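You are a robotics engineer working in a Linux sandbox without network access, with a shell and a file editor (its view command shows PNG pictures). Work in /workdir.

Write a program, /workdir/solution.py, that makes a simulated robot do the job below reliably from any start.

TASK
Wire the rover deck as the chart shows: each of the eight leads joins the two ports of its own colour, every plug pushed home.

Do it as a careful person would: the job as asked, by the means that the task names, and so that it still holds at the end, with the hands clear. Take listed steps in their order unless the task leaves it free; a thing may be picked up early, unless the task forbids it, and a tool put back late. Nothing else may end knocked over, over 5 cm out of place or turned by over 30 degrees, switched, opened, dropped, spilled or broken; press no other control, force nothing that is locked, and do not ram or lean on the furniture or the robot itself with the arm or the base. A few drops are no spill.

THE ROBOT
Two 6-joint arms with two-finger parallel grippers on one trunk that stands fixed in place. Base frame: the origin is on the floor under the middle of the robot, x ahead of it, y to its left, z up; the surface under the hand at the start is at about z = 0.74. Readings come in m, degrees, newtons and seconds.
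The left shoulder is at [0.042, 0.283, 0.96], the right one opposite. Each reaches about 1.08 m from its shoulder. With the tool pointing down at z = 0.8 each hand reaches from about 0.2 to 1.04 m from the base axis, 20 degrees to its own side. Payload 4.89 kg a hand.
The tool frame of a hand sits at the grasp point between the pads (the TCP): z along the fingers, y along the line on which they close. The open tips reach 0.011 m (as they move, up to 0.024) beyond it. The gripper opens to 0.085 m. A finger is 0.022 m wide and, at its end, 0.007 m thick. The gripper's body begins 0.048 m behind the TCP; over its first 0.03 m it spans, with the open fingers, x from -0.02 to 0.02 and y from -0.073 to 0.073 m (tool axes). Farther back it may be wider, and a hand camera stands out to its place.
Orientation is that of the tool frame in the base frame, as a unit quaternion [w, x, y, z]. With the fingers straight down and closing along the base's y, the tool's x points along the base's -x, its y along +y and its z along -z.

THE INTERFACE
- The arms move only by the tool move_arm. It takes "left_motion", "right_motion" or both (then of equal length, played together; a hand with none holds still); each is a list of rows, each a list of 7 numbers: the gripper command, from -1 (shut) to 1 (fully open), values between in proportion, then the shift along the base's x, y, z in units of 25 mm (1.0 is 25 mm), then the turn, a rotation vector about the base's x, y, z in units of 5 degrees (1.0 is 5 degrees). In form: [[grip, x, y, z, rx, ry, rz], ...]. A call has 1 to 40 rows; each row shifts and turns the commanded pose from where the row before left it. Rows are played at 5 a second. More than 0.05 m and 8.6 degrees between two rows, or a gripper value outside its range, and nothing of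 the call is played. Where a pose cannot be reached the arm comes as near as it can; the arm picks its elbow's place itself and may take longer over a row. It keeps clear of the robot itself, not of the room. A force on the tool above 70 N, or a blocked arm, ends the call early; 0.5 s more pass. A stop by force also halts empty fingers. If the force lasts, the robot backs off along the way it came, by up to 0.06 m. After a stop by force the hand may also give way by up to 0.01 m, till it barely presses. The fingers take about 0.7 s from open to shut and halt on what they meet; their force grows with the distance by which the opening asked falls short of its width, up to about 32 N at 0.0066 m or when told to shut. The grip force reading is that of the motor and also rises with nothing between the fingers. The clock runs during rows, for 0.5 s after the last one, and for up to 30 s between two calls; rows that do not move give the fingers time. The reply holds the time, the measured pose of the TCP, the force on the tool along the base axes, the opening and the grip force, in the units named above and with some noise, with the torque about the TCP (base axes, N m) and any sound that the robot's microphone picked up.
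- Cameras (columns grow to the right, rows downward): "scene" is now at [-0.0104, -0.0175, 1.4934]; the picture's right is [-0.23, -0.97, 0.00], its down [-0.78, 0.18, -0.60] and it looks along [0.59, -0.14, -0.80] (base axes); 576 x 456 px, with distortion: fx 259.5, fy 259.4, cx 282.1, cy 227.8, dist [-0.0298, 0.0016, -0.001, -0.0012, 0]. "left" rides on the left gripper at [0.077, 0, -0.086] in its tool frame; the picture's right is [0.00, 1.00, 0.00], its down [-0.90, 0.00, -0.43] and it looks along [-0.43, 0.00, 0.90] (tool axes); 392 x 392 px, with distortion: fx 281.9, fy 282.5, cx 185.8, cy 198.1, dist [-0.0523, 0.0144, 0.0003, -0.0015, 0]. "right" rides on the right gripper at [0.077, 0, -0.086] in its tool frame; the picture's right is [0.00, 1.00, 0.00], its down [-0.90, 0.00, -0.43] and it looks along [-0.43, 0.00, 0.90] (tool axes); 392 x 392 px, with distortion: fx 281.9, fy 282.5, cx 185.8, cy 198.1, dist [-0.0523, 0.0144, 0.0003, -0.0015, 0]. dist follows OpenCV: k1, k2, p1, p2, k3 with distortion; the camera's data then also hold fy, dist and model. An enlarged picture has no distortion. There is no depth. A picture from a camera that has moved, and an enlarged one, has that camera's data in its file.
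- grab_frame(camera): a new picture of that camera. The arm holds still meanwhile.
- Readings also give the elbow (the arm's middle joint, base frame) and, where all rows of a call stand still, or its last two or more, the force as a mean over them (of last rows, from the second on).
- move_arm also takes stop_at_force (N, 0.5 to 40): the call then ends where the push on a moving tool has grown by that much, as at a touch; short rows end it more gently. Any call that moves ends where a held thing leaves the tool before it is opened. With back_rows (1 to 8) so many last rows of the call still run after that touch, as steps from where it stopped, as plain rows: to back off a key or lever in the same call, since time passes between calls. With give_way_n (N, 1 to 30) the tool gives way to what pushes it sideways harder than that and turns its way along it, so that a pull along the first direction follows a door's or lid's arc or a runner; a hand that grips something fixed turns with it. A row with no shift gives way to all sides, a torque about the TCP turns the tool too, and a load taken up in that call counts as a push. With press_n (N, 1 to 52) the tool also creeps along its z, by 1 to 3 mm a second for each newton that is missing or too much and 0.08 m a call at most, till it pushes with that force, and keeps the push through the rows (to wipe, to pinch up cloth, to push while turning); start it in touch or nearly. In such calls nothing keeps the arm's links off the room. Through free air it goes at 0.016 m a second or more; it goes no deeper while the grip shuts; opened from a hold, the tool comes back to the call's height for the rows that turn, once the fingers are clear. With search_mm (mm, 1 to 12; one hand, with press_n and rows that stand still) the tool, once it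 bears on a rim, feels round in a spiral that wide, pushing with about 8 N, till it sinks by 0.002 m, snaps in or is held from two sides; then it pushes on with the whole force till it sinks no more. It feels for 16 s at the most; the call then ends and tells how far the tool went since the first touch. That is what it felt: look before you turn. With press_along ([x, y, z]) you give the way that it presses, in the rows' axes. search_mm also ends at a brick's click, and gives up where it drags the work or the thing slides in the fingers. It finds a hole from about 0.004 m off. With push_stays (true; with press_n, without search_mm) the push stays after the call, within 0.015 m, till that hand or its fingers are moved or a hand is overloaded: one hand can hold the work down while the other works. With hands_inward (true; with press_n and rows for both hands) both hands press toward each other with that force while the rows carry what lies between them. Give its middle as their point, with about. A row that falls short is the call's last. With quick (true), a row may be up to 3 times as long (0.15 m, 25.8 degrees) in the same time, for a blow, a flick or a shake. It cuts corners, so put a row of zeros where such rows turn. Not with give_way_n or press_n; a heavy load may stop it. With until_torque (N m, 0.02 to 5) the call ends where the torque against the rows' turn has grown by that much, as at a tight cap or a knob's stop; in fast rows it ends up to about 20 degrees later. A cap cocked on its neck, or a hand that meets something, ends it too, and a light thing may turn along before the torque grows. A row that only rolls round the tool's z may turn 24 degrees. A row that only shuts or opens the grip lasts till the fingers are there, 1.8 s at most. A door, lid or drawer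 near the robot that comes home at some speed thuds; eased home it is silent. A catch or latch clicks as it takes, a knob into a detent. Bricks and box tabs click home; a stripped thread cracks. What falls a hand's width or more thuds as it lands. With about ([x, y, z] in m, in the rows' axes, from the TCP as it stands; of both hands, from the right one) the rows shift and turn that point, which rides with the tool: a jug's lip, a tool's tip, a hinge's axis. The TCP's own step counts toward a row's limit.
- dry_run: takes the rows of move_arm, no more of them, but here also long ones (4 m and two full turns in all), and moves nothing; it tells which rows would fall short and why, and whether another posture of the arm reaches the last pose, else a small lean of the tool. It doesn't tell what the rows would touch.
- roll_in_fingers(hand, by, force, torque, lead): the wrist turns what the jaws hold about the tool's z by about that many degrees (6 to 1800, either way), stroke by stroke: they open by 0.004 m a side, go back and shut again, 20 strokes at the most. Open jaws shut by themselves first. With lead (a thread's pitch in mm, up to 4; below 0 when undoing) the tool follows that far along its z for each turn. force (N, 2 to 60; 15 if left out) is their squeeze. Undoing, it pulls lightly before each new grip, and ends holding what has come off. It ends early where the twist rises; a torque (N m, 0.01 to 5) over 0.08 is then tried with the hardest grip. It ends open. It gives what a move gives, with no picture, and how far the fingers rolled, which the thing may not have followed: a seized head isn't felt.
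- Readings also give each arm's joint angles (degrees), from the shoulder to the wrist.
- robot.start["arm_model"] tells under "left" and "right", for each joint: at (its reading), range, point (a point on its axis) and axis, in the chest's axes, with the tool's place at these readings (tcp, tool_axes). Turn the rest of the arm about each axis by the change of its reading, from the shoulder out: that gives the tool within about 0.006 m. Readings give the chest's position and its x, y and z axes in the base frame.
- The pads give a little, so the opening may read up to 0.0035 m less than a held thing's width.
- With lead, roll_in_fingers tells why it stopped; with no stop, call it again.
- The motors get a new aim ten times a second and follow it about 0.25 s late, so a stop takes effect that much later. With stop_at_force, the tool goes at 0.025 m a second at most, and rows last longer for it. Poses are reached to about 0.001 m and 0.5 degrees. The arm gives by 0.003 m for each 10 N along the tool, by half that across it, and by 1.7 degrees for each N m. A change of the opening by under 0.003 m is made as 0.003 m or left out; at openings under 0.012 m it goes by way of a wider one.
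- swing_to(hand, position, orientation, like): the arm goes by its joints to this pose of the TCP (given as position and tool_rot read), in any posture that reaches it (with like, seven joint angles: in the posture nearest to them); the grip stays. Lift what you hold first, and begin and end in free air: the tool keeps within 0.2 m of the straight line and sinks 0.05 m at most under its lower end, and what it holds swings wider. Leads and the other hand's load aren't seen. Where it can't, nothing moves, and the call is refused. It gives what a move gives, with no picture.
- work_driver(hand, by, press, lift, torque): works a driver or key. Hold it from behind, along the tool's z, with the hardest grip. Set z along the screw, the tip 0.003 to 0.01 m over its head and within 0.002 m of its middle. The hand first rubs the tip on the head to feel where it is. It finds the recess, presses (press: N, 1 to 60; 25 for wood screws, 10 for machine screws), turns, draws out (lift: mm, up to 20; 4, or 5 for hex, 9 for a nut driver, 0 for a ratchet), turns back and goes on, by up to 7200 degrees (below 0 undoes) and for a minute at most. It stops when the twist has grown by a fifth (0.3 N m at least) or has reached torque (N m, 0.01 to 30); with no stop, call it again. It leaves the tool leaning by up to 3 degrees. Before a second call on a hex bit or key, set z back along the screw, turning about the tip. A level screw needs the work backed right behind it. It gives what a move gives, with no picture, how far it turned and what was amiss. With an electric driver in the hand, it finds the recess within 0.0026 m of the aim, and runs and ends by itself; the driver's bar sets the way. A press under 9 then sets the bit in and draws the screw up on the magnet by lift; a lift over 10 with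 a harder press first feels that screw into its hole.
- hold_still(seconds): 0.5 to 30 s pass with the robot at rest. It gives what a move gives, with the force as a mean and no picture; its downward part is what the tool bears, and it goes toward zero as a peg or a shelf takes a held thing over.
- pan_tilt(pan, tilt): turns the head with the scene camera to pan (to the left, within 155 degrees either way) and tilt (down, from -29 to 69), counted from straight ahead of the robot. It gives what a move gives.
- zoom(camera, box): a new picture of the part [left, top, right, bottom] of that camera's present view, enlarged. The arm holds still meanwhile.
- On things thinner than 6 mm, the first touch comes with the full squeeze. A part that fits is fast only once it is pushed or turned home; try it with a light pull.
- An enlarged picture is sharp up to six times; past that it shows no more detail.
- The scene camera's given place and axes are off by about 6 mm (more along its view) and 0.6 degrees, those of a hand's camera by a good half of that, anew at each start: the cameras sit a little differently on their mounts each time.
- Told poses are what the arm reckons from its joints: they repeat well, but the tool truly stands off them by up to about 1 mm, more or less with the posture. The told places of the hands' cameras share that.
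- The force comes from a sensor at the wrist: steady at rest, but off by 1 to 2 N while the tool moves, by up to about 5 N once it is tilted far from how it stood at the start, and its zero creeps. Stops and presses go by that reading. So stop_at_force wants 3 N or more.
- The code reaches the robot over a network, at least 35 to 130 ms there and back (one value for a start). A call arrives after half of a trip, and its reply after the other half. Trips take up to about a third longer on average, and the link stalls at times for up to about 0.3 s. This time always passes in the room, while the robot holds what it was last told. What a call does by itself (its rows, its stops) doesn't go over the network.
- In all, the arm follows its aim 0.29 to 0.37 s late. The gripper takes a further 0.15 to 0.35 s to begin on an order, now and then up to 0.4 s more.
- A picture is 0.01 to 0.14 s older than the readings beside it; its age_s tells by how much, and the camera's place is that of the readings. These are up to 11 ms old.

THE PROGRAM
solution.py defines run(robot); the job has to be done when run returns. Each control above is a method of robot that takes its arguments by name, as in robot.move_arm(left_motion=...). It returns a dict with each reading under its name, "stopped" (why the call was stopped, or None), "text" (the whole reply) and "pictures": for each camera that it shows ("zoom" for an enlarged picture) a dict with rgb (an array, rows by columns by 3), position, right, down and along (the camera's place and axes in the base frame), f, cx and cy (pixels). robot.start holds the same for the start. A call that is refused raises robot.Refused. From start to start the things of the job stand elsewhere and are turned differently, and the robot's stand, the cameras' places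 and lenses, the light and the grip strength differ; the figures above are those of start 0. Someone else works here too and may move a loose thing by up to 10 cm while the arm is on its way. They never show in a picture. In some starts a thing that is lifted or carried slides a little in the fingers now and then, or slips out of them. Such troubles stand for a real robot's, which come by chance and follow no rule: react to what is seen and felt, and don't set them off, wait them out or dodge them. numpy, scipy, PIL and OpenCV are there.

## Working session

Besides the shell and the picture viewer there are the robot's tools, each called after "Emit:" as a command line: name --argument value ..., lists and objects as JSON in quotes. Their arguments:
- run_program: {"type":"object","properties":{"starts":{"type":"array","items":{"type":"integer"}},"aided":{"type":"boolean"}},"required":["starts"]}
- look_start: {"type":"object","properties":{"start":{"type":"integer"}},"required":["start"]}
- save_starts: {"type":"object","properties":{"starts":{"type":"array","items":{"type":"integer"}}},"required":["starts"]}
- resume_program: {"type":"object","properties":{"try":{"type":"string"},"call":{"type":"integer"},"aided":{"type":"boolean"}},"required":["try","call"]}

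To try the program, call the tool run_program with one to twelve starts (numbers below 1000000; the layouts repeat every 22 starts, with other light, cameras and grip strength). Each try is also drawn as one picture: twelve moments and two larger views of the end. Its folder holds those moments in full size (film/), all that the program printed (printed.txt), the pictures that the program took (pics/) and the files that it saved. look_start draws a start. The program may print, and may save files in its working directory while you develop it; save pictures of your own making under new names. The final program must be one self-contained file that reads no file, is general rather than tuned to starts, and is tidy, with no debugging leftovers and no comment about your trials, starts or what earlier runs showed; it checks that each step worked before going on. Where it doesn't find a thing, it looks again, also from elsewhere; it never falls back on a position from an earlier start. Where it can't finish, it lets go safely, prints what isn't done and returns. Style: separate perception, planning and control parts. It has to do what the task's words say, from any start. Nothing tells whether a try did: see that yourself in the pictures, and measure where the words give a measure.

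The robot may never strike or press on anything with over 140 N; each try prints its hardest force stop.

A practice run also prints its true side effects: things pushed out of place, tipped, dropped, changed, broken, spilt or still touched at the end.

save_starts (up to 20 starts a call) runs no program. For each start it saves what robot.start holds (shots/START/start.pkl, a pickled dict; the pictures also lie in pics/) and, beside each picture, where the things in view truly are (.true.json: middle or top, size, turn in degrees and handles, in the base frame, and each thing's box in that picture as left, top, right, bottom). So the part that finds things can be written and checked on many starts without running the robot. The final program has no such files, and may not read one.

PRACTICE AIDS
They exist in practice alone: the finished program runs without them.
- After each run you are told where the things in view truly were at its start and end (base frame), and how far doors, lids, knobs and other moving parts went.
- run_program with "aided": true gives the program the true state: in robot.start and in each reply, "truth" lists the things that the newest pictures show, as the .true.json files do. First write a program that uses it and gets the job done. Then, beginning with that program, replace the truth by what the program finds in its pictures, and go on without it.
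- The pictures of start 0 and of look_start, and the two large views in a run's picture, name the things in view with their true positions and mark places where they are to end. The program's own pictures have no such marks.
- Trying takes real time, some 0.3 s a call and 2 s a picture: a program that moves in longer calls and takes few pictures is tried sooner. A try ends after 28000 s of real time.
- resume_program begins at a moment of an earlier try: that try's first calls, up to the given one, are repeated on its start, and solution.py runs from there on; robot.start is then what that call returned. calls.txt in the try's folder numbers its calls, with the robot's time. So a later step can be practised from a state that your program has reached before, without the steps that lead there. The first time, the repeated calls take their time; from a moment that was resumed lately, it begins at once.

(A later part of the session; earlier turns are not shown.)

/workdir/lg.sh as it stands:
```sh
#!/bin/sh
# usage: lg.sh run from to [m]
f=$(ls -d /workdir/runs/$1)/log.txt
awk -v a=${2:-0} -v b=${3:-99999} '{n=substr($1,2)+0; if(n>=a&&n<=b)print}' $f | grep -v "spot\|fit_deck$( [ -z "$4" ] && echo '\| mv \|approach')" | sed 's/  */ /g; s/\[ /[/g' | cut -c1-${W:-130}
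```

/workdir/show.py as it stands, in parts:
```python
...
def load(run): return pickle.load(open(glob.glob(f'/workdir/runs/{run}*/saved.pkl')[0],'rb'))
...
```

```bash
cd /workdir && cat src/p2_perception.py
```

```text
# ======================================================================================
# Perception
# ======================================================================================

# hue, its tolerance below and above, least saturation
HUES = {"red": (2, 11, 11, 0.45), "orange": (25, 12, 14, 0.45), "yellow": (52, 12, 16, 0.38),
        "green": (133, 28, 22, 0.34), "blue": (211, 22, 11, 0.36),
        "purple": (283, 22, 24, 0.30), "pink": (338, 28, 13, 0.17)}


class View:
    """A picture with its camera: the pose's axes are the picture's right, down and along.

    In a very bright picture, a channel at its limit is taken to be brighter than it reads.
    """

    def __init__(self, picture, mount_error=np.zeros(6), gains=np.ones(3)):
        self.picture = picture
        self.told = Pose(np.array(picture["position"], float), Rotation.from_matrix(
            np.c_[picture["right"], picture["down"], picture["along"]]).as_matrix())
        self.pose = self.told.nudged(mount_error)
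        self.f = picture["f"]
        self.centre = np.array([picture["cx"], picture["cy"]])
        self.raw = np.asarray(picture["rgb"], np.float32) / 255
        glare = 2 * max(float(np.percentile(self.raw[::8, ::8].mean(2), 70)) - 0.75, 0)
        self.rgb = self.raw * np.float32(gains) * (1 + glare * ramp(self.raw, 0.95, 1))

    def project(self, points):
        local = self.pose.inv(points)
        return self.centre + self.f * local[..., :2] / np.maximum(local[..., 2:], 1e-3)

    def rays(self, pixels):
        flat = (np.asarray(pixels, float) - self.centre) / self.f
        return np.concatenate([flat, np.ones_like(flat[..., :1])], -1) @ self.pose.R.T

    def on_level(self, pixels, z):
        rays = self.rays(pixels)
        return self.pose.p + rays * ((z - self.pose.p[2]) / rays[..., 2])[..., None]

    def scale(self, point):
        """Pixels for each metre at that point."""
        return self.f / max(self.pose.inv(point)[2], 0.03)

    def shows(self, points):
        pixels = self.project(points)
        return np.all((pixels >= 0) & (pixels <= np.array(self.raw.shape[1::-1]) - 1), -1)


def sample(image, pixels, outside=0.0):
    """The image's values at those (column, row) places."""
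    if image.ndim == 3:
        return np.stack([sample(image[..., i], pixels, outside) for i in range(3)], -1)
    return ndimage.map_coordinates(image, [pixels[..., 1], pixels[..., 0]], order=1, cval=outside)


def grey_gains(view, table_points):
    """The channel gains that make the table grey."""
    points = table_points[view.shows(table_points)]
    if len(points) < 10:
        return np.ones(3)
    colours = sample(view.raw, view.project(points)) + 1e-3
    level = colours.mean(1)
    usable = (level >= np.percentile(level, 30)) & (colours.max(1) < 0.98)
    colours = colours[usable] if usable.sum() >= 10 else colours
    return 1 / np.median(colours / colours.mean(1, keepdims=True), 0)


def table_around(deck):
    beside = np.r_[-320:-190:15, 200:330:15]
    return deck(grid(np.arange(-70, 230, 15), beside, [0]) * MM)


def colour_score(view, colour, near):
    """How well each pixel fits a lead's colour, from 0 to 1, for things about as far as near."""
    scale = view.scale(near)
    smooth = cv2.GaussianBlur(view.rgb, (0, 0), float(np.clip(0.25 * MM * scale, 0.5, 1.5)))
    hue, saturation, value = cv2.split(cv2.cvtColor(smooth, cv2.COLOR_RGB2HSV))
    if colour == "white":
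        light = smooth.min(2)
        size = int(np.clip(45 * MM * scale, 9, 251)) | 1
        around = cv2.medianBlur(np.uint8(np.clip(light * 200, 0, 255)), size) / np.float32(200)
        return (ramp(light / (around + 0.02), 1.08, 1.28) * ramp(saturation, 0.30, 0.18)
                * ramp(light, 0.25, 0.40))
    middle, below, above, least = HUES[colour]
    off = wrap(hue - middle)
    return (ramp(off, -below - 3, -below + 3) * ramp(off, above + 3, above - 3)
            * ramp(saturation, least - 0.08, least + 0.08) * ramp(value, 0.06, 0.14))


def search_deck(view):
    """The deck's rough pose in an overview, and the share of its ports that show there."""
    middle = np.array([0.55, 0.0, TABLE_Z])
    step = 4 * MM
    xs, ys = np.arange(0.05, 1.1, step), np.arange(-0.7, 0.7, step)
    pixels = view.project(grid(xs, ys, [TABLE_Z + DECK_MIDDLE[2]]))
    maps = {}
    for colour in PORTS:
        seen = sample(colour_score(view, colour, middle), pixels).reshape(len(xs), len(ys))
        maps[colour] = np.maximum(ndimage.uniform_filter(seen, 5)
                                  - ndimage.uniform_filter(seen, 13), 0)
    best = (-1.0, None)
    for yaw in np.arange(-45, 46, 1.5):
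        total = 0
        for colour, index in ALL_PORTS:
            cells = np.round(turn(Z, yaw) @ port_place(colour, index) / step).astype(int)
            total = total + np.roll(maps[colour], -cells[:2], (0, 1))
        i, j = np.unravel_index(np.argmax(total), total.shape)
        if total[i, j] > best[0]:
            best = (total[i, j], Pose(np.array([xs[i], ys[j], TABLE_Z]), turn(Z, yaw)))
    return best[1], best[0] / len(ALL_PORTS)


def find_disc(view, colour, expected, reach):
    """The middle of a port's coloured disc within reach of where it is expected, or None."""
    if not view.shows(expected):
        return None
    score = colour_score(view, colour, expected) * view.rgb.max(2)
    shifts = np.arange(-reach, reach + 1e-9, 1.5 * MM)
    centres = expected + grid(shifts, shifts, [0])
    rim = ring(1.0, 48)
    inside, outside = (sample(score, view.project(centres[:, None] + rim * (PORT_RADIUS + d)))
                       for d in (-1.5 * MM, 2 * MM))
    centre = centres[np.argmax((inside - outside).mean(1))]
    radii = PORT_RADIUS + np.linspace(-4, 4, 65) * MM
    pixels = view.project(centre + rim[:, None] * radii[:, None])
    profile = sample(view.rgb, pixels)
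    change = np.linalg.norm(ndimage.gaussian_filter1d(profile, 4, axis=1, order=1), axis=-1)
    coloured = sample(score, pixels[:, 8]) > 0.08
    edge = (centre + rim * radii[change.argmax(1), None])[coloured, :2]
    if len(edge) < 24:
        return None
    fit = least_squares(lambda c: np.r_[np.linalg.norm(edge - c[:2], axis=1) - c[2],
                                        c[2] - PORT_RADIUS] / MM,
                        np.r_[centre[:2], PORT_RADIUS], loss="cauchy", f_scale=0.3, x_scale=MM)
    if np.sum(np.abs(fit.fun) < 0.6) < 26 or abs(fit.x[2] - PORT_RADIUS) > 1.2 * MM:
        return None
    return np.r_[fit.x[:2], expected[2]]


def sight_ports(view, deck, reach=36 * MM):
    """The ports that show in a view, as pairs of their place on the deck and their pixel."""
    places = [(colour, port_place(colour, index)) for colour, index in ALL_PORTS]
    found = [(place, find_disc(view, colour, deck(place), reach)) for colour, place in places]
    return [(place, view.project(disc)) for place, disc in found if disc is not None]


def fit_deck(views, deck, mount_spread, deck_spread):
    """Fits the deck's pose and the camera's place on its mount to the ports in some views.

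    The spreads tell how far each may be off. Returns both, or None if too few ports fit.
    """
    sightings = [(view, np.array([place for place, _ in ports]), np.array([px for _, px in ports]))
                 for view in views for ports in [sight_ports(view, deck)] if len(ports) >= 5]
    if len(sightings) < max(1, len(views) - 1):
        return None
    spread = np.r_[np.full(3, mount_spread), np.full(3, 2 * mount_spread),
                   deck_spread * np.array([1, 1, 0.01, 5])]

    def deck_at(x):
        return deck.nudged(np.r_[x[6:9], 0, 0, x[9]])

    def misses(x):
        out = []
        for view, places, pixels in sightings:
            local = view.told.nudged(x[:6]).inv(deck_at(x)(places))
            out.append((view.centre + view.f * local[:, :2] / local[:, 2:] - pixels).ravel())
        return np.concatenate(out)

    def residuals(x):
        miss = misses(x) / 0.4
        return np.r_[miss / (1 + (miss / 3) ** 2) ** 0.25, x / spread]

    x = least_squares(residuals, np.zeros(10), x_scale=MM).x
    trace("fit_deck", [len(s[1]) for s in sightings], np.median(np.abs(misses(x))), x[:3] / MM, np.degrees(x[3:6]), deck_at(x).p / MM, heading(deck_at(x).R[:, 0]))
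    return (deck_at(x), x[:6]) if np.median(np.abs(misses(x))) < 1.2 else None


def plug_presence(view, colour, port):
    """How surely a plug stands in a port, from 0 to 1: its colour over the disc and the socket."""
    score = colour_score(view, colour, port)
    columns = port + ring(1.5 * MM, 6)[:, None] + np.outer(np.arange(25, 35) * MM, Z)
    socket = port + grid(np.arange(-3, 7, 0.5), [0], [0]) * MM
    return float(0.7 * sample(score, view.project(columns)).mean(1).max()
                 + 0.3 * sample(score, view.project(socket)).min())


def edge_field(view, near):
    """The view's edges as complex numbers: strength up to 1, at twice their normals' angle."""
    scale = view.scale(near)
    smooth = cv2.GaussianBlur(np.sqrt(view.rgb + 0.02), (0, 0), max(0.3 * MM * scale, 0.9))
    across, down = (cv2.Sobel(smooth, -1, *order) * (MM * scale / 8) for order in ((1, 0), (0, 1)))
    field = np.sum((across + 1j * down) ** 2, -1)
    strength = np.abs(field)
    nearby = ndimage.maximum_filter(strength, int(2 * MM * scale) | 1)
    return field / np.sqrt((strength + 1e-9) * (nearby + 0.06 ** 2))


class PlugEvidence:
    """What a view shows of one colour; known things of that colour are left out of account."""

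    def __init__(self, view, colour, near, known=()):
        self.view = view
        self.score = np.float32(colour_score(view, colour, near))
        self.heeded = np.ones_like(self.score)
        for points in known:
            outline = cv2.convexHull(np.int32(np.clip(view.project(points), -5000, 5000).round()))
            cv2.fillConvexPoly(self.heeded, outline, 0.0)
        self.signed = (2 * self.score - 1) * self.heeded
        self.edges = edge_field(view, near)

    def blobs(self, near):
        """Pixels where the colour lies as thick as on a plug's body, the thickest first."""
        scale = self.view.scale(near)
        own = self.score * self.heeded
        thick = cv2.GaussianBlur(own, (0, 0), 4 * MM * scale)
        thick -= 0.7 * cv2.blur(own, (int(45 * MM * scale),) * 2)
        peaks = (thick == ndimage.maximum_filter(thick, int(20 * MM * scale))) & (thick > 0.33)
        rows, columns = np.nonzero(peaks)
        return np.c_[columns, rows][np.argsort(-thick[rows, columns])]


def lying(yaw, pitch=0.0):
    """The axes of a plug that points along that heading, pitch below the level."""
    return turn(Z, yaw) @ turn(Y, 90 + pitch) @ turn(Z, 180)


def lies_flat(kind, plug):
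    """Whether a plug lies on the table with a broad face down."""
    return (abs(plug.axis[2]) < 0.12 and np.abs(plug.R[2, :2 - kind.flat]).max() > 0.85
            and plug.p[2] < TABLE_Z + kind.thickness / 2 + 2 * MM)


def plug_parts(kind):
    """Points whose hulls are the plug's body, its cable sleeve and its pin."""
    corners = grid([-1, 1], [-1, 1], [-1, 1]) * (
        np.array([kind.thickness / 2, kind.width / 2, BODY_HALF]) - ROUNDING)
    bulges = unit(grid([0, 1], [0, 1], [0, 1])[1:].astype(float)) * ROUNDING
    body = (corners[:, None] + np.sign(corners)[:, None] * bulges).reshape(-1, 3)
    sleeve = np.r_[ring(kind.sleeve_radii[0], 12, -BODY_HALF),
                   ring(kind.sleeve_radii[1], 12, SLEEVE_END)]
    half, tip = kind.pin_width / 2, kind.tip[2]
    if kind.flat:
        pin = grid([-2.25 * MM, 2.25 * MM], [-half, half], [BODY_HALF, tip])
    else:
        pin = np.r_[ring(half, 12, BODY_HALF), ring(half, 12, tip - half / 2),
                    ring(half / 2, 12, tip)]
    return body, sleeve, pin


def outline(parts, pose, view):
    """Points (in their own frame) on the outline of convex parts in a view, and its normals."""
    flats = [np.float32(view.project(pose(part))) for part in parts]
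    hulls = [cv2.convexHull(flat, returnPoints=False).ravel() for flat in flats]
    spacing = 1.2 * MM * view.scale(pose.p)
    points, normals = [], []
    for own, part in enumerate(parts):
        loop = np.r_[hulls[own], hulls[own][0]]
        corners, sides = part[loop], np.diff(flats[own][loop], axis=0)
        way = np.r_[0, np.cumsum(np.linalg.norm(sides, axis=1))]
        steps = np.arange(spacing / 2, way[-1], spacing)
        spots = np.stack([np.interp(steps, way, corners[:, i]) for i in range(3)], -1)
        along = unit(sides[np.searchsorted(way, steps) - 1])
        covers = [flats[other][hulls[other]] for other in range(len(parts)) if other != own]
        free = np.array([all(cv2.pointPolygonTest(cover, (float(u), float(v)), True) < -spacing / 2
                             for cover in covers) for u, v in view.project(pose(spots))], bool)
        free &= spots[:, 2] > SLEEVE_END + 0.5 * MM
        points.append(spots[free])
        normals.append(np.c_[along[:, 1], -along[:, 0]][free])
    return np.concatenate(points), np.concatenate(normals)


def match_outline(kind, pose, evidence, reach):
    """Seeks the colour's edge across the outline: points, normals, edge pixels and weights."""
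    view = evidence.view
    points, normals = outline(plug_parts(kind)[:2], pose, view)
    scale = view.scale(pose.p)
    step, gap = 0.15 * MM, 9
    offsets = np.arange(-int(reach / step) - gap, int(reach / step) + gap + 1) * step
    lines = view.project(pose(points))[:, None] + normals[:, None] * (offsets * scale)[:, None]
    score = ndimage.uniform_filter1d(sample(evidence.score, lines), 7, axis=1)
    heeded = sample(evidence.heeded, lines)
    drop = np.maximum(score[:, :-2 * gap] - score[:, 2 * gap:], 0) * heeded[:, :-2 * gap]
    change = np.linalg.norm(ndimage.gaussian_filter1d(
        sample(view.rgb, lines), 2, axis=1, order=1), axis=-1)[:, gap:-gap]
    nearness = np.exp(-0.5 * (offsets[gap:-gap] / reach) ** 2)
    best = np.argmax(drop * np.sqrt(change) * nearness, axis=1)
    each = np.arange(len(points))
    return points, normals, lines[each, best + gap], drop[each, best]


def fit_plug(kind, start, evidences, spread, reaches=(4, 3, 2, 1.5, 1)):
    """Fits a plug's pose to its outlines. Spread (m, degrees) tells how far start is trusted.

    Returns the pose and the share of the outline that lies on the colour's edge.
    """
    spread = np.r_[spread[:3], np.radians(spread[3:])]
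    step = np.zeros(6)
    for reach in reaches:
        pose = start.nudged(step)
        matches = [(e.view, e.view.scale(pose.p), *match_outline(kind, pose, e, reach * MM))
                   for e in evidences]
        strength = np.concatenate([match[-1] for match in matches])

        def misses(trial):
            moved = start.nudged(trial)
            return np.concatenate([np.sum((view.project(moved(points)) - edge) * normals, 1) / scale
                                   for view, scale, points, normals, edge, _ in matches])

        for _ in range(3):
            miss = misses(step)
            slopes = np.stack([(misses(step + 1e-5 * d) - miss) / 1e-5 for d in np.eye(6)], 1)
            weight = strength / (1 + (miss / (0.3 * reach * MM)) ** 2) / (0.5 * MM) ** 2
            step = step - np.linalg.solve(slopes.T * weight @ slopes + np.diag(spread ** -2.0),
                                          slopes.T * weight @ miss + step / spread ** 2)
    on_edge = (np.abs(misses(step)) < 0.8 * MM) & (strength > 0.3)
    return start.nudged(step), float(np.mean(on_edge)) if len(on_edge) else 0.0


def guess_plug(kind, centres, evidences, pitches=(0, 25, 50, -25)):
    """The pose, about one of the given middles, that best covers the colour in all the views."""
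    body = grid([0], np.array([-1, 0, 1]) * (kind.width / 2 - 2.5 * MM), np.arange(-10, 11, 5) * MM)
    sleeve = grid([0], [-1.5 * MM, 0, 1.5 * MM], np.arange(-26, -14, 3) * MM)
    beside = grid([0], np.array([-1, 1]) * (kind.width / 2 + 4 * MM), np.arange(-22, 15, 6) * MM)
    ahead = grid([0], [-3 * MM, 0, 3 * MM], np.array([18, 22, 26]) * MM)
    points = np.r_[body, sleeve, beside, ahead]
    signs = np.r_[np.ones(len(body) + len(sleeve)), -np.ones(len(beside) + len(ahead))]
    turns = np.array([lying(yaw, pitch) for pitch in pitches for yaw in range(0, 360, 10)])
    spots = centres[:, None, None] + points @ turns.transpose(0, 2, 1)
    total = sum(sample(e.signed, e.view.project(spots)) @ signs for e in evidences)
    i, j = np.unravel_index(np.argmax(total), total.shape)
    return Pose(centres[i], turns[j]), total[i, j] / (len(signs) * len(evidences))


def spot_plugs(kind, near, evidences, most):
    """Rough poses of what may be plugs, seen from several places: the likeliest first."""
    levels = TABLE_Z + np.arange(4, 110, 3) * MM
    guesses = [guess_plug(kind, evidence.view.on_level(pixel, levels), evidences)
               for evidence in evidences for pixel in evidence.blobs(near)[:most]]
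    poses = []
    for pose, cover in sorted(guesses, key=lambda guess: -guess[1]):
        if cover > 0.3 and all(np.linalg.norm(pose.p - other.p) > 15 * MM for other in poses):
            trace("   spot", pose.p / MM, round(heading(pose.axis)), cover)
            poses.append(pose)
    return poses


def locate_plug(kind, near, evidences):
    """The pose of a loose plug in some close views, and how well it fits."""
    starts = []
    for guess in spot_plugs(kind, near, evidences, 2)[:2]:
        starts += [(Pose(guess.p, guess.R @ turn(Z, roll)), -0.03 * (roll != 0))
                   for roll in ((0, 45, -45, 90) if kind.flat else (0, 30, -30))]
        steps = np.arange(-9, 10, 3) * MM
        below = grid(guess.p[0] + steps, guess.p[1] + steps, [TABLE_Z + kind.thickness / 2])
        starts.append((guess_plug(kind, below, evidences, [0])[0], 0.0))
    found = []
    for start, handicap in starts:
        pose, share = fit_plug(kind, start, evidences, (8 * MM, 8 * MM, 8 * MM, 20, 20, 10))
        support = np.hstack([outline_support(kind, pose, np.zeros((1, 3)), e) for e in evidences])
        quality = (share + support.mean()) / 2
        found.append(((quality + handicap - 0.3) * support.size, pose, quality))
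    return max(found, key=lambda entry: entry[0], default=(0.0, None, 0.0))[1:]


def follow_cable(plug, evidences):
    """Poses along a plug's cable, each pointing its way, as far as it shows on the table."""
    place = np.r_[plug(SLEEVE_END * Z)[:2], TABLE_Z + 3 * MM]
    direction, poses = heading(-plug.axis), []
    while len(poses) < 9:
        directions = direction + np.arange(-40, 41, 4)
        ways = np.array([toward(each) for each in directions])
        lines = place + np.linspace(2, 12, 6)[:, None, None] * MM * ways
        cover = np.mean([sample(e.score, e.view.project(lines)) for e in evidences], (0, 1))
        best = np.argmax(ndimage.uniform_filter1d(cover, 5))
        if cover[best] < 0.5:
            break
        place, direction = lines[-1, best], directions[best]
        poses.append(Pose(place, lying(direction + 180)))
    return poses


def lookalikes(deck, colour, seated):
    """The hulls of the fixed things that have a lead's colour."""
    hulls = [port_place(colour, index) + ring(PORT_RADIUS + 1.5 * MM, 16) for index in (0, 1)]
    hulls += [port_place(colour, index) + np.r_[ring(11 * MM, 8), ring(11 * MM, 8, 28 * MM),
                                                ring(6 * MM, 8, 45 * MM)]
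              for index in (0, 1) if (colour, index) in seated]
    return [deck(hull) for hull in hulls]


def find_litter(views, deck, colours, centre, radius):
    """The tops (deck's frame) of the leads of those colours on the table around a place."""
    steps = np.arange(-round(radius / MM), round(radius / MM) + 1)
    cells = (grid(steps, steps, [3]) + np.r_[np.round(deck.inv(centre)[:2] / MM), 0]) * MM
    pixels = [view.project(deck(cells)).reshape(len(steps), len(steps), 2) for view in views]
    heights = np.zeros((len(steps), len(steps)))
    for colour in colours:
        seen = np.uint8(np.min([sample(colour_score(view, colour, centre), places)
                                for view, places in zip(views, pixels)], 0) > 0.5)
        for size, height in ((2, 4 * MM), (8, 12 * MM)):
            thick = cv2.morphologyEx(seen, cv2.MORPH_OPEN, np.ones((size, size), np.uint8))
            heights = np.maximum(heights, height * thick)
    cells[:, 2] = heights.ravel()
    return cells[cells[:, 2] > 0]


def outline_support(kind, pose, shifts, evidence):
    """How well a view bears out each point of a plug's outline, at each shift of a pose."""
    view, edges = evidence.view, evidence.edges
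    points, normals = outline(plug_parts(kind), pose, view)
    pixels = view.project(pose(points) + shifts[:, None])
    limit = np.array(edges.shape[::-1]) - 1

    def at(image, out):
        places = pixels + normals * (out * view.scale(pose.p))
        places = np.clip(places + 0.5, 0, limit).astype(np.int32)
        return image[places[..., 1], places[..., 0]]

    along = np.real(at(edges, 0) * (normals[:, 0] - 1j * normals[:, 1]) ** 2)
    coloured = points[:, 2] < BODY_HALF + 0.1 * MM
    contrast = coloured * (at(evidence.score, -1.2 * MM) - at(evidence.score, 1.2 * MM))
    return (along - 0.25 + 0.5 * contrast) * at(evidence.heeded, 0)


def colour_of(plug, view):
    """The colour of a plug that fills a good part of a view; white shows as none at all."""
    pixels = view.project(plug(grid([-2, 2], [-2, 2], np.arange(-10, 11, 2)) * MM))
    return max(PORTS, key=lambda colour: 0.3 if colour == "white" else sample(
        colour_score(view, colour, plug.p), pixels).mean())


def fit_held(kind, held, tool, own, side):
    """Seeks a plug's pose between the pads, near where it is held to be.

    The hand's own view tells little along its line of sight; the view from the side is trusted
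    less across that line. Returns the pose and each view's support for it.
    """
    sight = unit((held.p - tool.inv(own.view.pose.p)) * (X + Z))
    steps = np.arange(-24, 25) * 0.5 * MM
    shifts = grid(steps, steps[::2]) @ np.array([np.cross(Y, sight), sight])
    angles = np.arange(-24, 37, 3)
    turned = [held.turned(turn(Y, angle), held.p) for angle in angles]
    supports = []
    for evidence in (own, side):
        support = np.array([outline_support(kind, tool @ pose, shifts @ tool.R.T, evidence).sum(1)
                            for pose in turned])
        if evidence is side:
            support = ndimage.maximum_filter1d(support.reshape(len(turned), len(steps), -1), 9, 1)
        supports.append(support.reshape(len(turned), -1))
    surprise = np.abs(angles)[:, None] / 5 + np.linalg.norm(shifts, axis=1) / (2 * MM)
    i, j = np.unravel_index(np.argmax(sum(supports) - surprise), surprise.shape)
    return turned[i].shifted(shifts[j]), [float(support[i, j]) for support in supports]
```

```bash
cd /workdir && grep -c "pop" runs/01[69]*/log.txt runs/020*/log.txt | grep -v ":0"; grep -ho "\['[a-z ,]*'\]" runs/020*/log.txt | sort | uniq -c; grep -h " cover " runs/020_start4/log.txt | tail -1; python3 - <<'E'
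import pickle,glob,cv2,numpy as np
ims=[]
for r in ['020_start1','020_start4','020_start8','020_start19']:
    d=pickle.load(open(f'/workdir/runs/{r}/saved.pkl','rb'))
    k=[k for k in d if 'end' in k][-1]
    ims.append(cv2.resize(d[k]['rgb'][...,::-1],(700,700)))
cv2.imwrite('/workdir/tmp/m.png',np.vstack([np.hstack(ims[:2]),np.hstack(ims[2:])]))
E
```

```text
runs/016_start17/log.txt:2
runs/019_start8/log.txt:2
runs/019_start9/log.txt:2
      4 ['snap']
[618] cover 69+ 100+ 100+ 100+ 100+ 70+ 100+ 100+ 100+ 100+ 100+ 100+ 100+ 100+ 100+ 100+
```

View /workdir/tmp/m.png

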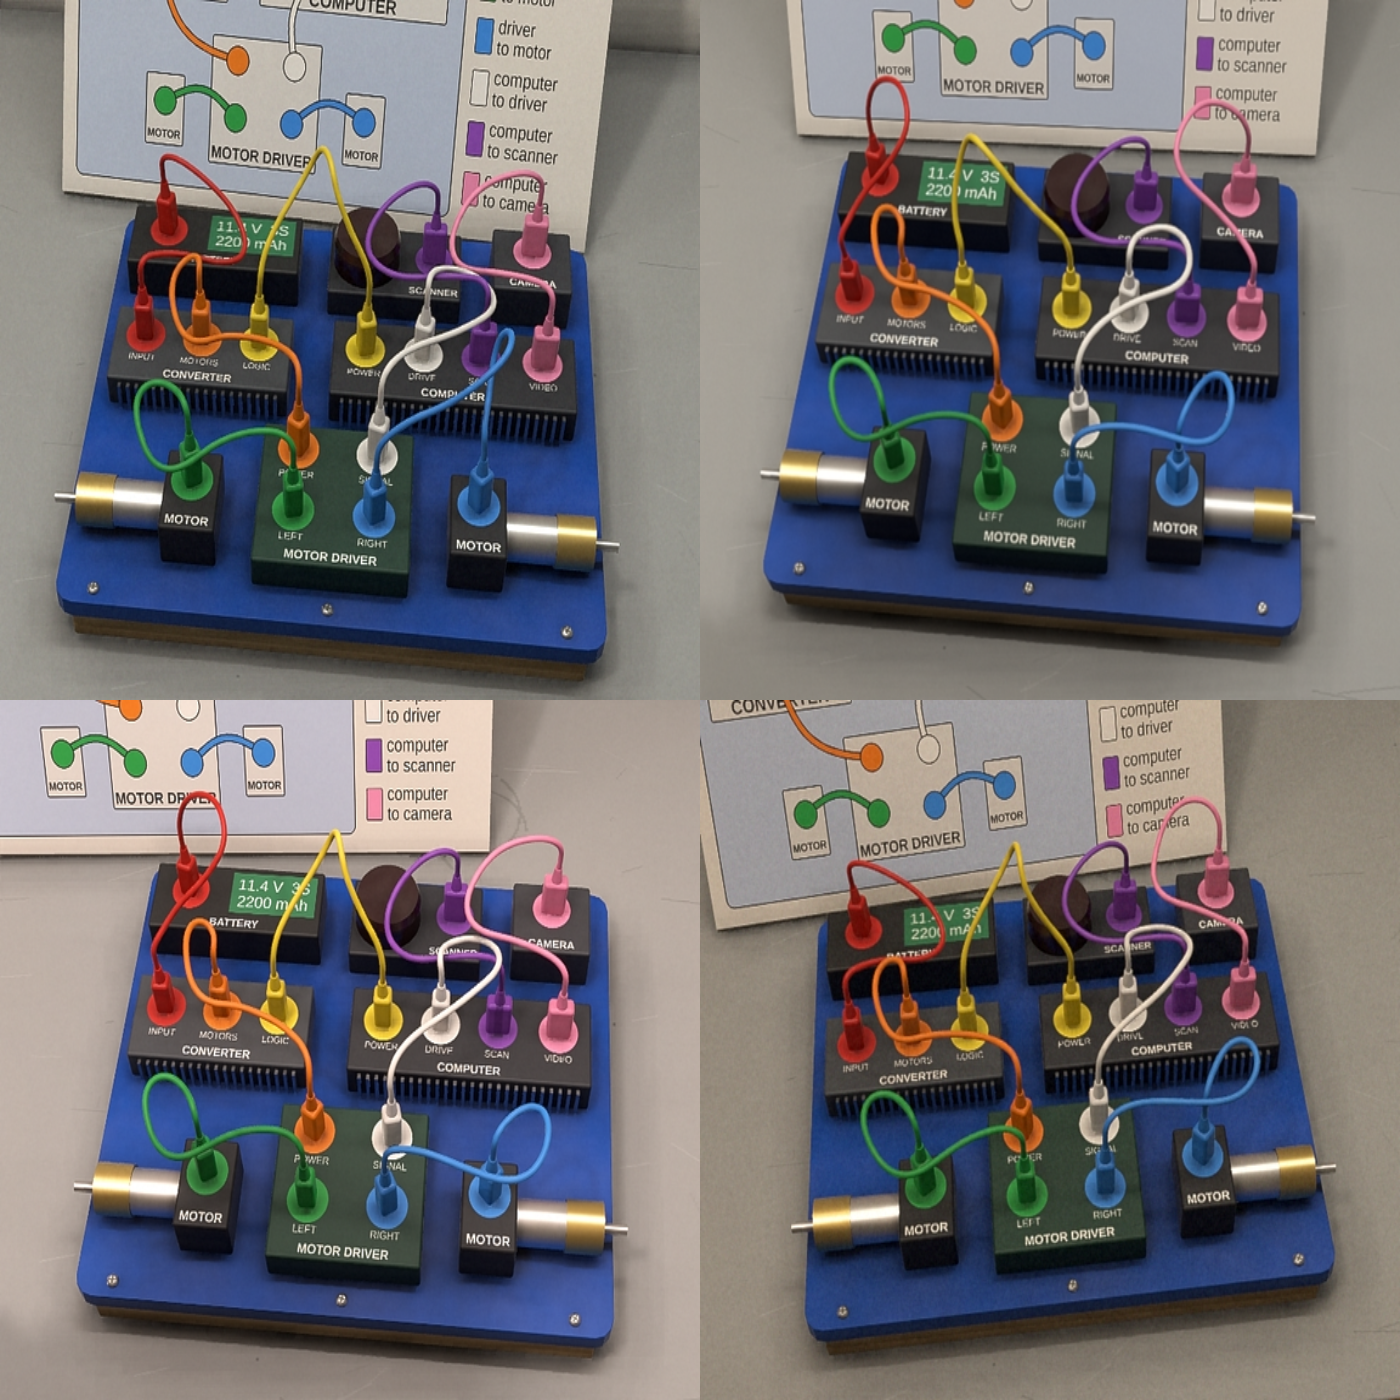

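```bash
cd /workdir && grep -n "pop" runs/019_start9/log.txt runs/016_start17/log.txt | cut -c1-200; echo; grep -ho "\[['\"].*['\"]\]" runs/020*/log.txt | sed 's/[0-9.-]\+/N/g' | sort | uniq -c | sort -rn | head; echo; W=170 ./lg.sh 020_start17 143 200; echo; W=170 ./lg.sh 020_start19 35 85; echo;  W=170 ./lg.sh 020_start8 285 345
```

```text
runs/019_start9/log.txt:134:[113]    mv r 228.5 16 [ 606.6 -224.6 1025.3] [ -0. -45.   0.] F [ 3.3 -4.5  0.4] w 17.0  ['pop'] 
runs/019_start9/log.txt:143:[120] gap 26 [ 1.5  -0.49  0.71] 1 popsnap
runs/016_start17/log.txt:393:[296]    mv r 585.8 19 [ 425.3 -353.1 1024.9] [-75. -45.   0.] F [-0.9 -1.5  0.6] w 12.0  ['pop'] 
runs/016_start17/log.txt:402:[303] gap 26 [-0.2   0.76  1.5 ] 1 popsnap

      4 ['snap']

[143] located white [59.4 -428.4 5.4] yaw -89 pitch 22 roll 2 0.336
[143] pinch c(0.0,19.3) a-90 r180 22 [-11.0, 0.0, 0.0] [-35. -60.62 0. ]
[159] located white [-67.3 -233.1 4.2] yaw 163 pitch 2 roll -2 0.684
[159] grasp 1.689 ('c(-3.7,24.5) a45 r0', 24, [-17.0, 45.0, 0.0]) cable 9
[166] measured c(-3.7,24.5) a45 r0 -> c(-1.9,24.6) a45 r0 [19.95 20.96]
[166] insertion 8.056 cable 240 lean -180
[166] TROUBLE white there is no way to the port
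[166] put_down
[170] ==== PLUG white [0, 1] 331.6
[180] located white [-28.2 -260.3 8.2] yaw 175 pitch 21 roll 5 0.685
[180] grasp 1.906 ('c(-6.3,22.5) a30 r0', 24, [1.0, 39.0, 6.0]) cable 0
[187] measured c(-6.3,22.5) a30 r0 -> c(-2.7,20.2) a30 r0 [17.62 15.95]
[187] insertion 11.463 cable 240 lean -180
[191] gap 26 [-0.5 0.19 2.29] 2 snap
[193] ==== PLUG white [1] 383.7

[36] gap 26 [-0.21 -0.62 0.55] 1 snap
[38] ==== PLUG yellow [1] 72.0
[48] located yellow [123.1 239.2 13.8] yaw 110 pitch 35 roll 35 0.897
[48] grasp 5.083 ('c(-5.6,23.4) a35 r-15', 26, [-54.0, 18.0, 17.0]) cable 9
[55] measured c(-5.6,23.4) a35 r0 -> c(-8.2,22.6) a41 r0 [36.28 48.67]
[55] insertion inf cable 90 lean None
[55] TROUBLE yellow the plug sits badly in the fingers
[55] put_down
[59] ==== PLUG yellow [1] 108.0
[69] located yellow [116.1 217.7 11.6] yaw 104 pitch 27 roll 3 0.896
[69] grasp 1.087 ('c(-2.9,21.6) a35 r0', 24, [-73.0, 28.0, 3.0]) cable 9
[76] measured c(-2.9,21.6) a35 r0 -> c(-3.6,22.3) a38 r0 [34.22 25.8 ]
[76] insertion 1.129 cable 90 lean 180
[79] gap 26 [-0.12 -0.82 0.52] 1 snap
[83] cover 100+ 100+ 0 0 0 0 0 0 25 0 0 0 0 0 0 1

[285] ==== PLUG blue [1] 572.1
[295] located blue [35.6 -250.3 8.1] yaw -107 pitch 15 roll -1 0.922
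[295] grasp 10.06 ('c(-2.2,22.0) a40 r0', 24, [72.0, 35.0, -1.0]) cable 8
[302] measured c(-2.2,22.0) a40 r0 -> c(4.9,12.3) a34 r0 [28.24 -1.11]
[302] insertion inf cable -84 lean None
[302] TROUBLE blue the plug sits badly in the fingers
[302] put_down
[306] ==== PLUG blue [1] 607.4
[316] located blue [8.3 -217.5 9.6] yaw -116 pitch 27 roll -1 0.905
[316] grasp 15.821 ('c(-3.7,24.5) a45 r15', 19, [74.0, 17.0, 13.0]) cable 6
[316] pinch c(0.0,19.1) a83 r1 22 [64.0, -20.0, 0.0] None
[320] put_down
[334] located blue [8.1 -222.6 9.3] yaw -110 pitch 25 roll -2 0.919
[334] grasp 13.97 ('c(-3.7,24.5) a45 r15', 26, [80.0, 19.0, 12.0]) cable 7
[341] measured c(-3.7,24.5) a45 r0 -> c(-1.9,24.6) a48 r0 [-1.8 29.62]
[341] insertion 2.403 cable -84 lean 120
[344] gap 26 [0.54 -0.77 0.69] 1 snap
```

```bash
cd /workdir && W=170 ./lg.sh 020_start4 205 262; echo; W=170 ./lg.sh 020_start12 245 275; echo;  W=170 ./lg.sh 020_start12 400 457
```

```text
[207] measured c(-6.0,26.9) a45 r0 -> c(-5.6,27.2) a45 r0 [5.35 31.27]
[207] insertion 7.628 cable 240 lean 165
[211] gap 26 [-0.83 0.29 -0.39] 2 snap
[213] ==== PLUG white [1] 373.6
[223] located white [-4.5 -121.9 50.3] yaw 88 pitch 1 roll -40 0.486
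[229] located white [83.3 -211.5 12.3] yaw -139 pitch 28 roll -8 0.723
[229] grasp 6.053 ('c(-4.7,24.1) a40 r15', 26, [47.0, 22.0, 6.0]) cable 9
[234] TROUBLE white the fingers did not shut on what they were to take
[237] ==== PLUG white [1] 405.5
[247] located white [-4.8 -121.7 49.7] yaw 87 pitch 4 roll -36 0.452
[253] located white [83.2 -211.6 12.4] yaw -139 pitch 31 roll -9 0.719
[253] grasp 4.94 ('c(-5.6,23.4) a35 r15', 26, [47.0, 24.0, 6.0]) cable 9
[260] measured c(-5.6,23.4) a35 r0 -> c(-4.2,23.2) a38 r0 [6.25 24.66]
[260] insertion 0.496 cable -20 lean -165

[254] located blue [35.5 -249.7 10.8] yaw -109 pitch 19 roll -17 0.925
[254] grasp 9.459 ('c(-4.7,24.1) a40 r15', 26, [69.0, 31.0, -2.0]) cable 9
[259] TROUBLE blue the fingers did not shut on what they were to take
[262] ==== PLUG blue [1] 530.3
[272] located blue [35.4 -249.5 11.2] yaw -106 pitch 18 roll -17 0.928
[272] grasp 6.569 ('c(-3.7,24.5) a45 r0', 20, [60.0, 25.0, -18.0]) cable 8

[403] measured c(-6.0,26.9) a45 r0 -> c(-7.8,29.3) a45 r0 [31.42 56. ]
[403] insertion 3.509 cable 90 lean -150
[407] gap 26 [-0.24 -1.39 1.79] 0 
[410] gap 30 [0.15 -1.29 -1.73] 1 snap
[413] ==== PLUG green [1] 838.9
[423] located green [38.4 243.2 7.6] yaw 103 pitch 13 roll 1 0.874
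[423] grasp 13.165 ('c(-0.6,22.3) a50 r0', 24, [-77.0, 27.0, 1.0]) cable 8
[423] pinch c(0.0,18.0) a77 r-1 22 [-77.0, 0.0, 0.0] None
[427] put_down
[441] located green [8.4 236.3 10.3] yaw 104 pitch 23 roll 1 0.852
[441] grasp 4.887 ('c(-5.6,23.4) a35 r0', 20, [-75.0, 32.0, 1.0]) cable 5
[448] measured c(-5.6,23.4) a35 r0 -> c(-6.4,22.8) a35 r0 [36.23 35.51]
[448] insertion 1.199 cable 84 lean -180
[451] gap 26 [-0.02 -0.57 0.4 ] 1 snap
[455] cover 69+ 100+ 100+ 100+ 97+ 100+ 100+ 100+ 100+ 100+ 100+ 69+ 100+ 100+ 100+ 100+
[456] cover 69+ 100+ 100+ 100+ 97+ 100+ 100+ 100+ 100+ 100+ 100+ 69+ 100+ 100+ 100+ 100+
[457] FINAL 1/0 1/0 1414/1000 1414/1000 1414/1000 1414/1000 1414/1000 1414/1000 1/0 1/0 1/0 1/0 1/0 1/0 1/0 1/0
[457] real time 1231.64 cpu 61.67
```

```bash
cd /workdir && W=170 ./lg.sh 020_start4 229 237 m; echo; W=170 ./lg.sh 020_start12 254 262 m; echo; W=170 ./lg.sh 019_start9 92 160 m | grep -v "mv r .* w 8[45]" | head -70
```

```text
[229] located white [83.3 -211.5 12.3] yaw -139 pitch 28 roll -8 0.723
[229] grasp 6.053 ('c(-4.7,24.1) a40 r15', 26, [47.0, 22.0, 6.0]) cable 9
[230] mv r 393.8 13 [462.3 -135.6 805.5] [47. 23. 6.] F [0.9 0.1 0.2] w 26.0 
[231] mv r 395.9 7 [460.1 -135.4 776.4] [47. 22. 6.] F [1.1 0.1 0.3] w 26.0 s 
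[232] mv r 397.6 2 [460.1 -135.4 776.5] [47. 22. 6.] F [0.9 0.1 0.7] w 16.4 
[233] mv r 399.1 2 [460.1 -135.4 776.5] [47. 22. 6.] F [1.1 0.3 0.3] w 25.6 
[234] mv r 400.3 3 [464.8 -140.2 835.5] [47. 22. 6.] F [1.3 0. -0.9] w 25.6 
[234] TROUBLE white the fingers did not shut on what they were to take
[235] mv r 402.0 5 [464.5 -140.1 855.4] [47. 22. 6.] F [1.2 -0.1 -0.9] w 25.6 s 
[236] mv r 403.4 2 [464.5 -140.1 855.5] [48. 22. 6.] F [1.2 0.4 -0.7] w 34.0 
[237] mv r 405.5 7 [484.9 -129.2 971.1] [47. 11. 6.] F [0.5 0.3 -0.8] w 33.5 
[237] ==== PLUG white [1] 405.5

[254] located blue [35.5 -249.7 10.8] yaw -109 pitch 19 roll -17 0.925
[254] grasp 9.459 ('c(-4.7,24.1) a40 r15', 26, [69.0, 31.0, -2.0]) cable 9
[255] mv r 518.3 17 [457.3 -315.2 804.1] [69. 31. -3.] F [-0.7 -1.4 1.1] w 26.0 
[256] mv r 520.6 8 [459.5 -316. 774.1] [69. 31. -3.] F [-0.1 -1.9 0.4] w 26.0 s 
[257] mv r 522.1 2 [459.5 -316. 774.1] [69. 31. -3.] F [-0.2 -1.5 0.7] w 16.0 
[258] mv r 523.6 2 [459.5 -316. 774.1] [69. 31. -3.] F [0. -1.8 0.6] w 25.6 
[259] mv r 524.9 3 [456.8 -314.4 834. ] [69. 30. -2.] F [-0.9 -1.3 -0.1] w 25.6 
[259] TROUBLE blue the fingers did not shut on what they were to take
[260] mv r 526.5 5 [456.6 -314.4 854. ] [69. 30. -3.] F [-1. -1.3 -0.7] w 25.6 s 
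[261] mv r 528.2 2 [456.6 -314.4 853.9] [69. 30. -3.] F [-1. -1.3 -0.4] w 33.5 
[262] mv r 530.3 7 [464.5 -285.8 967.3] [70. 15. -3.] F [-0.3 -1.4 0.5] w 33.5 
[262] ==== PLUG blue [1] 530.3

[92] mv r 179.5 27 [603.8 -204. 964.6] [-41. -52. 53.] F [4.5 -6.8 0.4] w 17.0 
[93] mv r 183.7 17 [603.4 -81.6 864.6] [-41. -52. 53.] F [4.7 -6.7 0.5] w 17.0 
[94] mv r 188.8 22 [607. -68.4 838.4] [-1. -45. 0.] F [3.1 -4.5 0.9] w 17.0 
[95] mv r 194.2 2 [606.8 -68.5 823.9] [-1. -46. 1.] F [3.5 -5.2 2.7] w 16.6 ppas [[-0.0007, -0.0003, -0.0074], 'snap'] row 2 (right hand): it sank and bears again, or is 
[95] gap 26 [0.26 -0.16 0.41] 1 snap
[96] mv r 195.8 2 [606.8 -68.5 823.9] [-0. -46. 1.] F [3.1 -5.2 0.9] w 24.8 
[97] mv r 198.0 7 [564.1 -68.9 927.6] [-0. -23. 1.] F [0.5 -2.9 0.5] w 24.8 
[97] ==== PLUG purple [1] 198.0
[107] located purple [150.4 -197.2 10.9] yaw -163 pitch 27 roll -2 0.871
[107] grasp inf None cable 1
[109] cover 100+ 100+ 100+ 3 12 9 60 79 0 0 0 0 3 1 0 0
[109] UNPLUG ('purple', 0)
[110] mv r 220.6 23 [585.6 -67.9 845.4] [-0. -45. -0.] F [2.8 -5.3 0.9] w 24.4 
[111] mv r 222.9 8 [606.6 -68.7 823.4] [-0. -45. -0.] F [2.9 -5. 1.2] w 24.4 s 
[112] mv r 224.5 2 [606.5 -68.6 823.4] [0. -45. -0.] F [3. -4. 1.2] w 17.0 
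[113] mv r 228.5 16 [606.6 -224.6 1025.3] [-0. -45. 0.] F [3.3 -4.5 0.4] w 17.0 ['pop'] 
[114] mv r 234.1 24 [656.6 -173.2 1031.4] [-105. -0. -35.] F [-1.1 1.8 -0.9] w 16.6 
[116] measured c(-5.0,26.4) a45 r0 -> c(-6.8,26.3) a42 r0 [0.44 0.6 ]
[116] insertion 6.051 cable 255 lean 180
[116] approach [[74.0, -220.0, 219.0], [87.0, -171.0, 159.0], [98.0, -133.0, 109.0], [106.0, -102.0, 99.0]]
[117] mv r 241.1 26 [571.2 -200.9 969.7] [-28. -43. 41.] F [2.3 -5.8 1. ] w 16.6 
[118] mv r 245.7 19 [602.5 -82.6 848.9] [-28. -42. 41.] F [3. -6. 1.] w 16.6 
[119] mv r 249.9 17 [606.7 -68.1 837.8] [0. -42. -0.] F [2.3 -4.6 1.3] w 16.6 
[120] mv r 255.4 2 [607.6 -68.8 824.1] [-0. -43. 0.] F [2. -4.7 1.8] w 16.6 ppas [[0.0009, -0.0004, -0.0098], 'snap'] row 2 (right hand): it sank and bears again, or is h
[120] gap 26 [1.5 -0.49 0.71] 1 popsnap
[121] mv r 257.0 2 [608.6 -68.8 824. ] [-0. -43. 0.] F [2.4 -4.7 0.7] w 24.8 
[122] mv r 259.2 7 [567.8 -69.1 929.8] [-0. -22. 0.] F [0.5 -2.8 0.8] w 24.8 
[124] cover 100+ 100+ 100+ 3 14 11 60 100 0 0 0 0 0 1 0 0
[124] ==== PLUG purple [1] 264.1
[134] located purple [127.9 -202.4 8.8] yaw -168 pitch 22 roll 2 0.868
[134] grasp 13.575 ('c(-6.8,24.3) a35 r8', 23, [22.0, 32.0, 11.0]) cable 9
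[135] mv r 281.1 10 [658.4 -182.7 802.7] [22. 32. 11.] F [0.3 1.7 -0.1] w 22.9 
[136] mv r 283.5 8 [656.6 -179.1 772. ] [21. 31. 11.] F [0.6 1.9 0.1] w 22.9 s 
[137] mv r 285.0 2 [656.5 -179. 772.1] [21. 31. 11.] F [0.3 2. 0. ] w 18.5 
[138] mv r 287.0 6 [654.8 -168.6 888.8] [22. 32. 11.] F [0.6 1.5 -0.8] w 18.5 
[139] mv r 290.8 15 [701.2 -156.8 895. ] [90. 0. 35.] F [-0.2 1.5 -0.4] w 18.5 
[141] measured c(-6.8,24.3) a35 r0 -> c(-6.8,24.3) a35 r0 [0.14 0.46]
[141] insertion 16.375 cable -157 lean 180
[142] mv r 296.2 18 [690. -34.5 881.2] [0. -35. -0.] F [1.8 -4.4 -0.1] w 17.0 
[143] mv r 298.4 7 [689. -34.7 834.8] [0. -35. -0.] F [1.6 -3.9 1.3] w 17.0 
[144] mv r 303.5 2 [689.4 -34.4 821.4] [-0. -36. -0.] F [1.5 -4. 2.7] w 17.0 ppas [[-0.0002, 0.0003, -0.0068], 'snap'] row 2 (right hand): it sank and bears again, or is 
[144] gap 26 [0.07 -0.21 0.86] 1 snap
[145] mv r 305.1 2 [689.4 -34.5 821.5] [-0. -36. -0.] F [2.1 -3.8 1.1] w 24.8 
[146] mv r 307.2 7 [654.9 -34. 931.6] [-0. -18. -0.] F [1.2 -2.3 0.3] w 24.8 
[148] cover 100+ 100+ 100+ 100+ 13 10 59 74 0 0 1 0 0 1 0 0
[148] ==== PLUG white [0, 1] 312.6
[158] located white [-33.8 -323.5 3.2] yaw -166 pitch 2 roll -1 0.672
[158] grasp 1.701 ('c(-3.7,24.5) a45 r0', 24, [14.0, 45.0, 0.0]) cable 9
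[159] mv r 330.1 11 [501.7 -294.1 795.2] [14. 45. -0.] F [1.3 2.3 -0.7] w 23.7 
[160] mv r 332.2 7 [501.9 -294.2 766.3] [14. 45. -0.] F [1.1 2.4 -0.4] w 23.7 s 
```

```bash
cd /workdir && grep -h "TROUBLE" runs/01[3-9]*/log.txt runs/020*/log.txt | sed 's/^\[[0-9]*\] TROUBLE [a-z]* //' | cut -c1-100 | sort | uniq -c | sort -rn | head -20; grep -l "slipped" runs/*/log.txt; grep -ho "'[a-z]*'" runs/01[3-9]*/log.txt runs/020*/log.txt | sort | uniq -c; ls runs/020_start1; head -5 runs/020_start1/calls.txt; du -sh runs; df -h /workdir | tail -1
```

```text
     19 the right hand did not arrive: out of reach
      8 the plug sits badly in the fingers
      5 the plug does not go in
      5 no plug of the lead can be taken
      4 the fingers did not shut on what they were to take
      2 the right hand did not arrive: stopped in row 7 (right hand): the arm was blocked; the commanded pos
      2 the lead slipped out of the fingers
      1 there is no way to the port
      1 the right hand did not arrive: stopped in row 2 (right hand): the arm was blocked (hand on something
runs/011_start30/log.txt
runs/012_start1/log.txt
runs/019_start8/log.txt
      2 ''
      4 'pictures'
     18 'pop'
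      1 'purple'
    449 'snap'
      4 'stopped'
      4 'text'
      1 'thud'
      1 'white'
      1 'yellow'
calls.txt
film
film.png
log.txt
pics
printed.txt
saved.pkl
solution.py
1 0.1 s grab_frame
2 1.1 s hold_still
3 1.2 s grab_frame
4 2.2 s hold_still
5 2.3 s grab_frame
4.5G	runs
/dev/vda        252G  6.0G   76G   8% /
```

```bash
cd /workdir && python3 - <<'E'
import re,glob,numpy as np
for f in sorted(glob.glob('/workdir/runs/020*/log.txt')):
    out=[]
    for l in open(f):
        if '==== PLUG' in l: c=l.split()[3]
        m=re.search(r'measured c\((.*?),(.*?)\) a(\S+) r\S+ -> c\((.*?),(.*?)\) a(\S+) r\S+ \[(.*?)\]',l)
        if m:
            v=list(map(float,m.groups()[:6])); s=list(map(float,m.group(7).split()))
            d=np.hypot(v[3]-v[0],v[4]-v[1]); da=v[5]-v[2]
            if d>4 or abs(da)>9 or sum(s)<25 or min(s)<3: out.append('%s%s d%.0f a%.0f s%.0f/%.0f'%(l.split()[0],c[:2],d,da,*s))
    print(f[14:-8],' | '.join(out))
E
```

```text
020_start1 [108]pu d1 a12 s44/37 | [161]wh d3 a-3 s12/13 | [324]or d2 a12 s52/40
020_start12 [108]pu d7 a-9 s17/19 | [132]wh d1 a0 s1/24
020_start13 [107]pu d4 a0 s37/40
020_start16 [342]or d12 a9 s25/17
020_start17 [187]wh d4 a0 s18/16
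020_start18 [142]wh d1 a-3 s-2/24 | [165]wh d3 a0 s3/20
020_start19 [129]pu d8 a15 s17/32 | [222]wh d4 a-3 s7/17
020_start2 
020_start3 
020_start4 
020_start8 [132]wh d1 a0 s-1/13 | [302]bl d12 a-6 s28/-1 | [341]bl d2 a3 s-2/30
```

```bash
cd /workdir && cat t_plan.py; python3 - <<'E'
import glob,re
s={}
for f in sorted(glob.glob('/workdir/runs/0[12][09]*/log.txt')):
    n=int(re.search(r'start(\d+)',f).group(1))
    for l in open(f):
        if ' fit_deck' in l:
            m=re.findall(r'\[([^\[\]]*)\]',l)[-1].split(); s[n%22]=(round(float(m[0])),round(float(m[1])),round(float(l.split()[-1]),1)); break
print(sorted(s.items()))
E
```

```text
import os,sys,pickle,time
os.chdir('/workdir/tmp'); sys.path.insert(0,'/workdir')
from lib import *
import multiprocessing as mp
def job(dp):
    deck=Pose(np.r_[dp,0.74],np.eye(3)); seated=set(); lines=['deck %s'%(dp,)]
    for colour in PORTS:
        side='left' if PORTS[colour][0][1]>0 else 'right'; kind=KINDS[colour]
        for i in (0,1):
            t0=time.time(); T=Terrain(side,deck,seated,NO_LITTER,2); port=deck(port_place(colour,i))
            ch=plan_trail(T,port,()) if i==0 else heading(deck(port_place(colour,0))-port)
            tg=Target(port,ch,i==0); out=[]
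            for a,face in ((40,0),(50,0),(62,0))+(((45,90),) if kind.flat else ()):
                h=held_pose(a,5*MM,face)
                c,tool=plan_insertion(T,kind,h,tg); out.append('%.0f@%s'%(c,tool and round(heading(-tool.axis))))
                if a==40 and i==0:
                    ps=plan_approach(T,h,kind.width,tool,ch); ap=ps and ('tilt %.0f low %.0f'%(angle_between((ps[0]@h).axis,-Z),(ps[-1].p-tool.p)[2]/MM))
            if i==1:
                a0=deck(port_place(colour,0)); p=T.landing(a0,trail); p[2]=0.74+0.0125
                c,g=plan_grasp(T,kind,Pose(p,lying(trail,33)@turn(Z,0 if kind.flat else 20)),tg); out.append('grasp %.1f'%c)
            else: trail=ch; out.append(str(ap))
            out=' '.join(['%s%d %d:'%(colour,i,round(ch))]+out+['%.0fs'%(time.time()-t0)])
            if i: lines[-1]+=' || '+out
            else: lines.append(out)
            seated.add((colour,i))
    return '\n'.join(lines)
with mp.Pool(2) as P: print('\n'.join(P.map(job,((0.371,0.078),(0.378,-0.132),(0.582,-0.068),(0.48,-0.03))[:int(sys.argv[1])])))
[(0, (471, -125, -0.1)), (1, (571, 24, -0.2)), (2, (572, -25, 0.0)), (3, (471, -125, 0.1)), (4, (371, 75, 0.2)), (5, (471, 25, -0.2)), (6, (421, -75, -0.1)), (7, (471, 25, 0.2)), (8, (371, 75, 0.1)), (9, (521, 25, -0.0)), (10, (421, -25, -0.2)), (11, (420, 25, -0.0)), (12, (421, -74, 0.1)), (13, (470, -26, -0.2)), (14, (571, -75, -0.1)), (15, (520, 25, -0.1)), (16, (471, -25, 0.1)), (17, (371, -125, -0.3)), (18, (522, -75, 0.0)), (19, (472, -24, -0.1))]
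```

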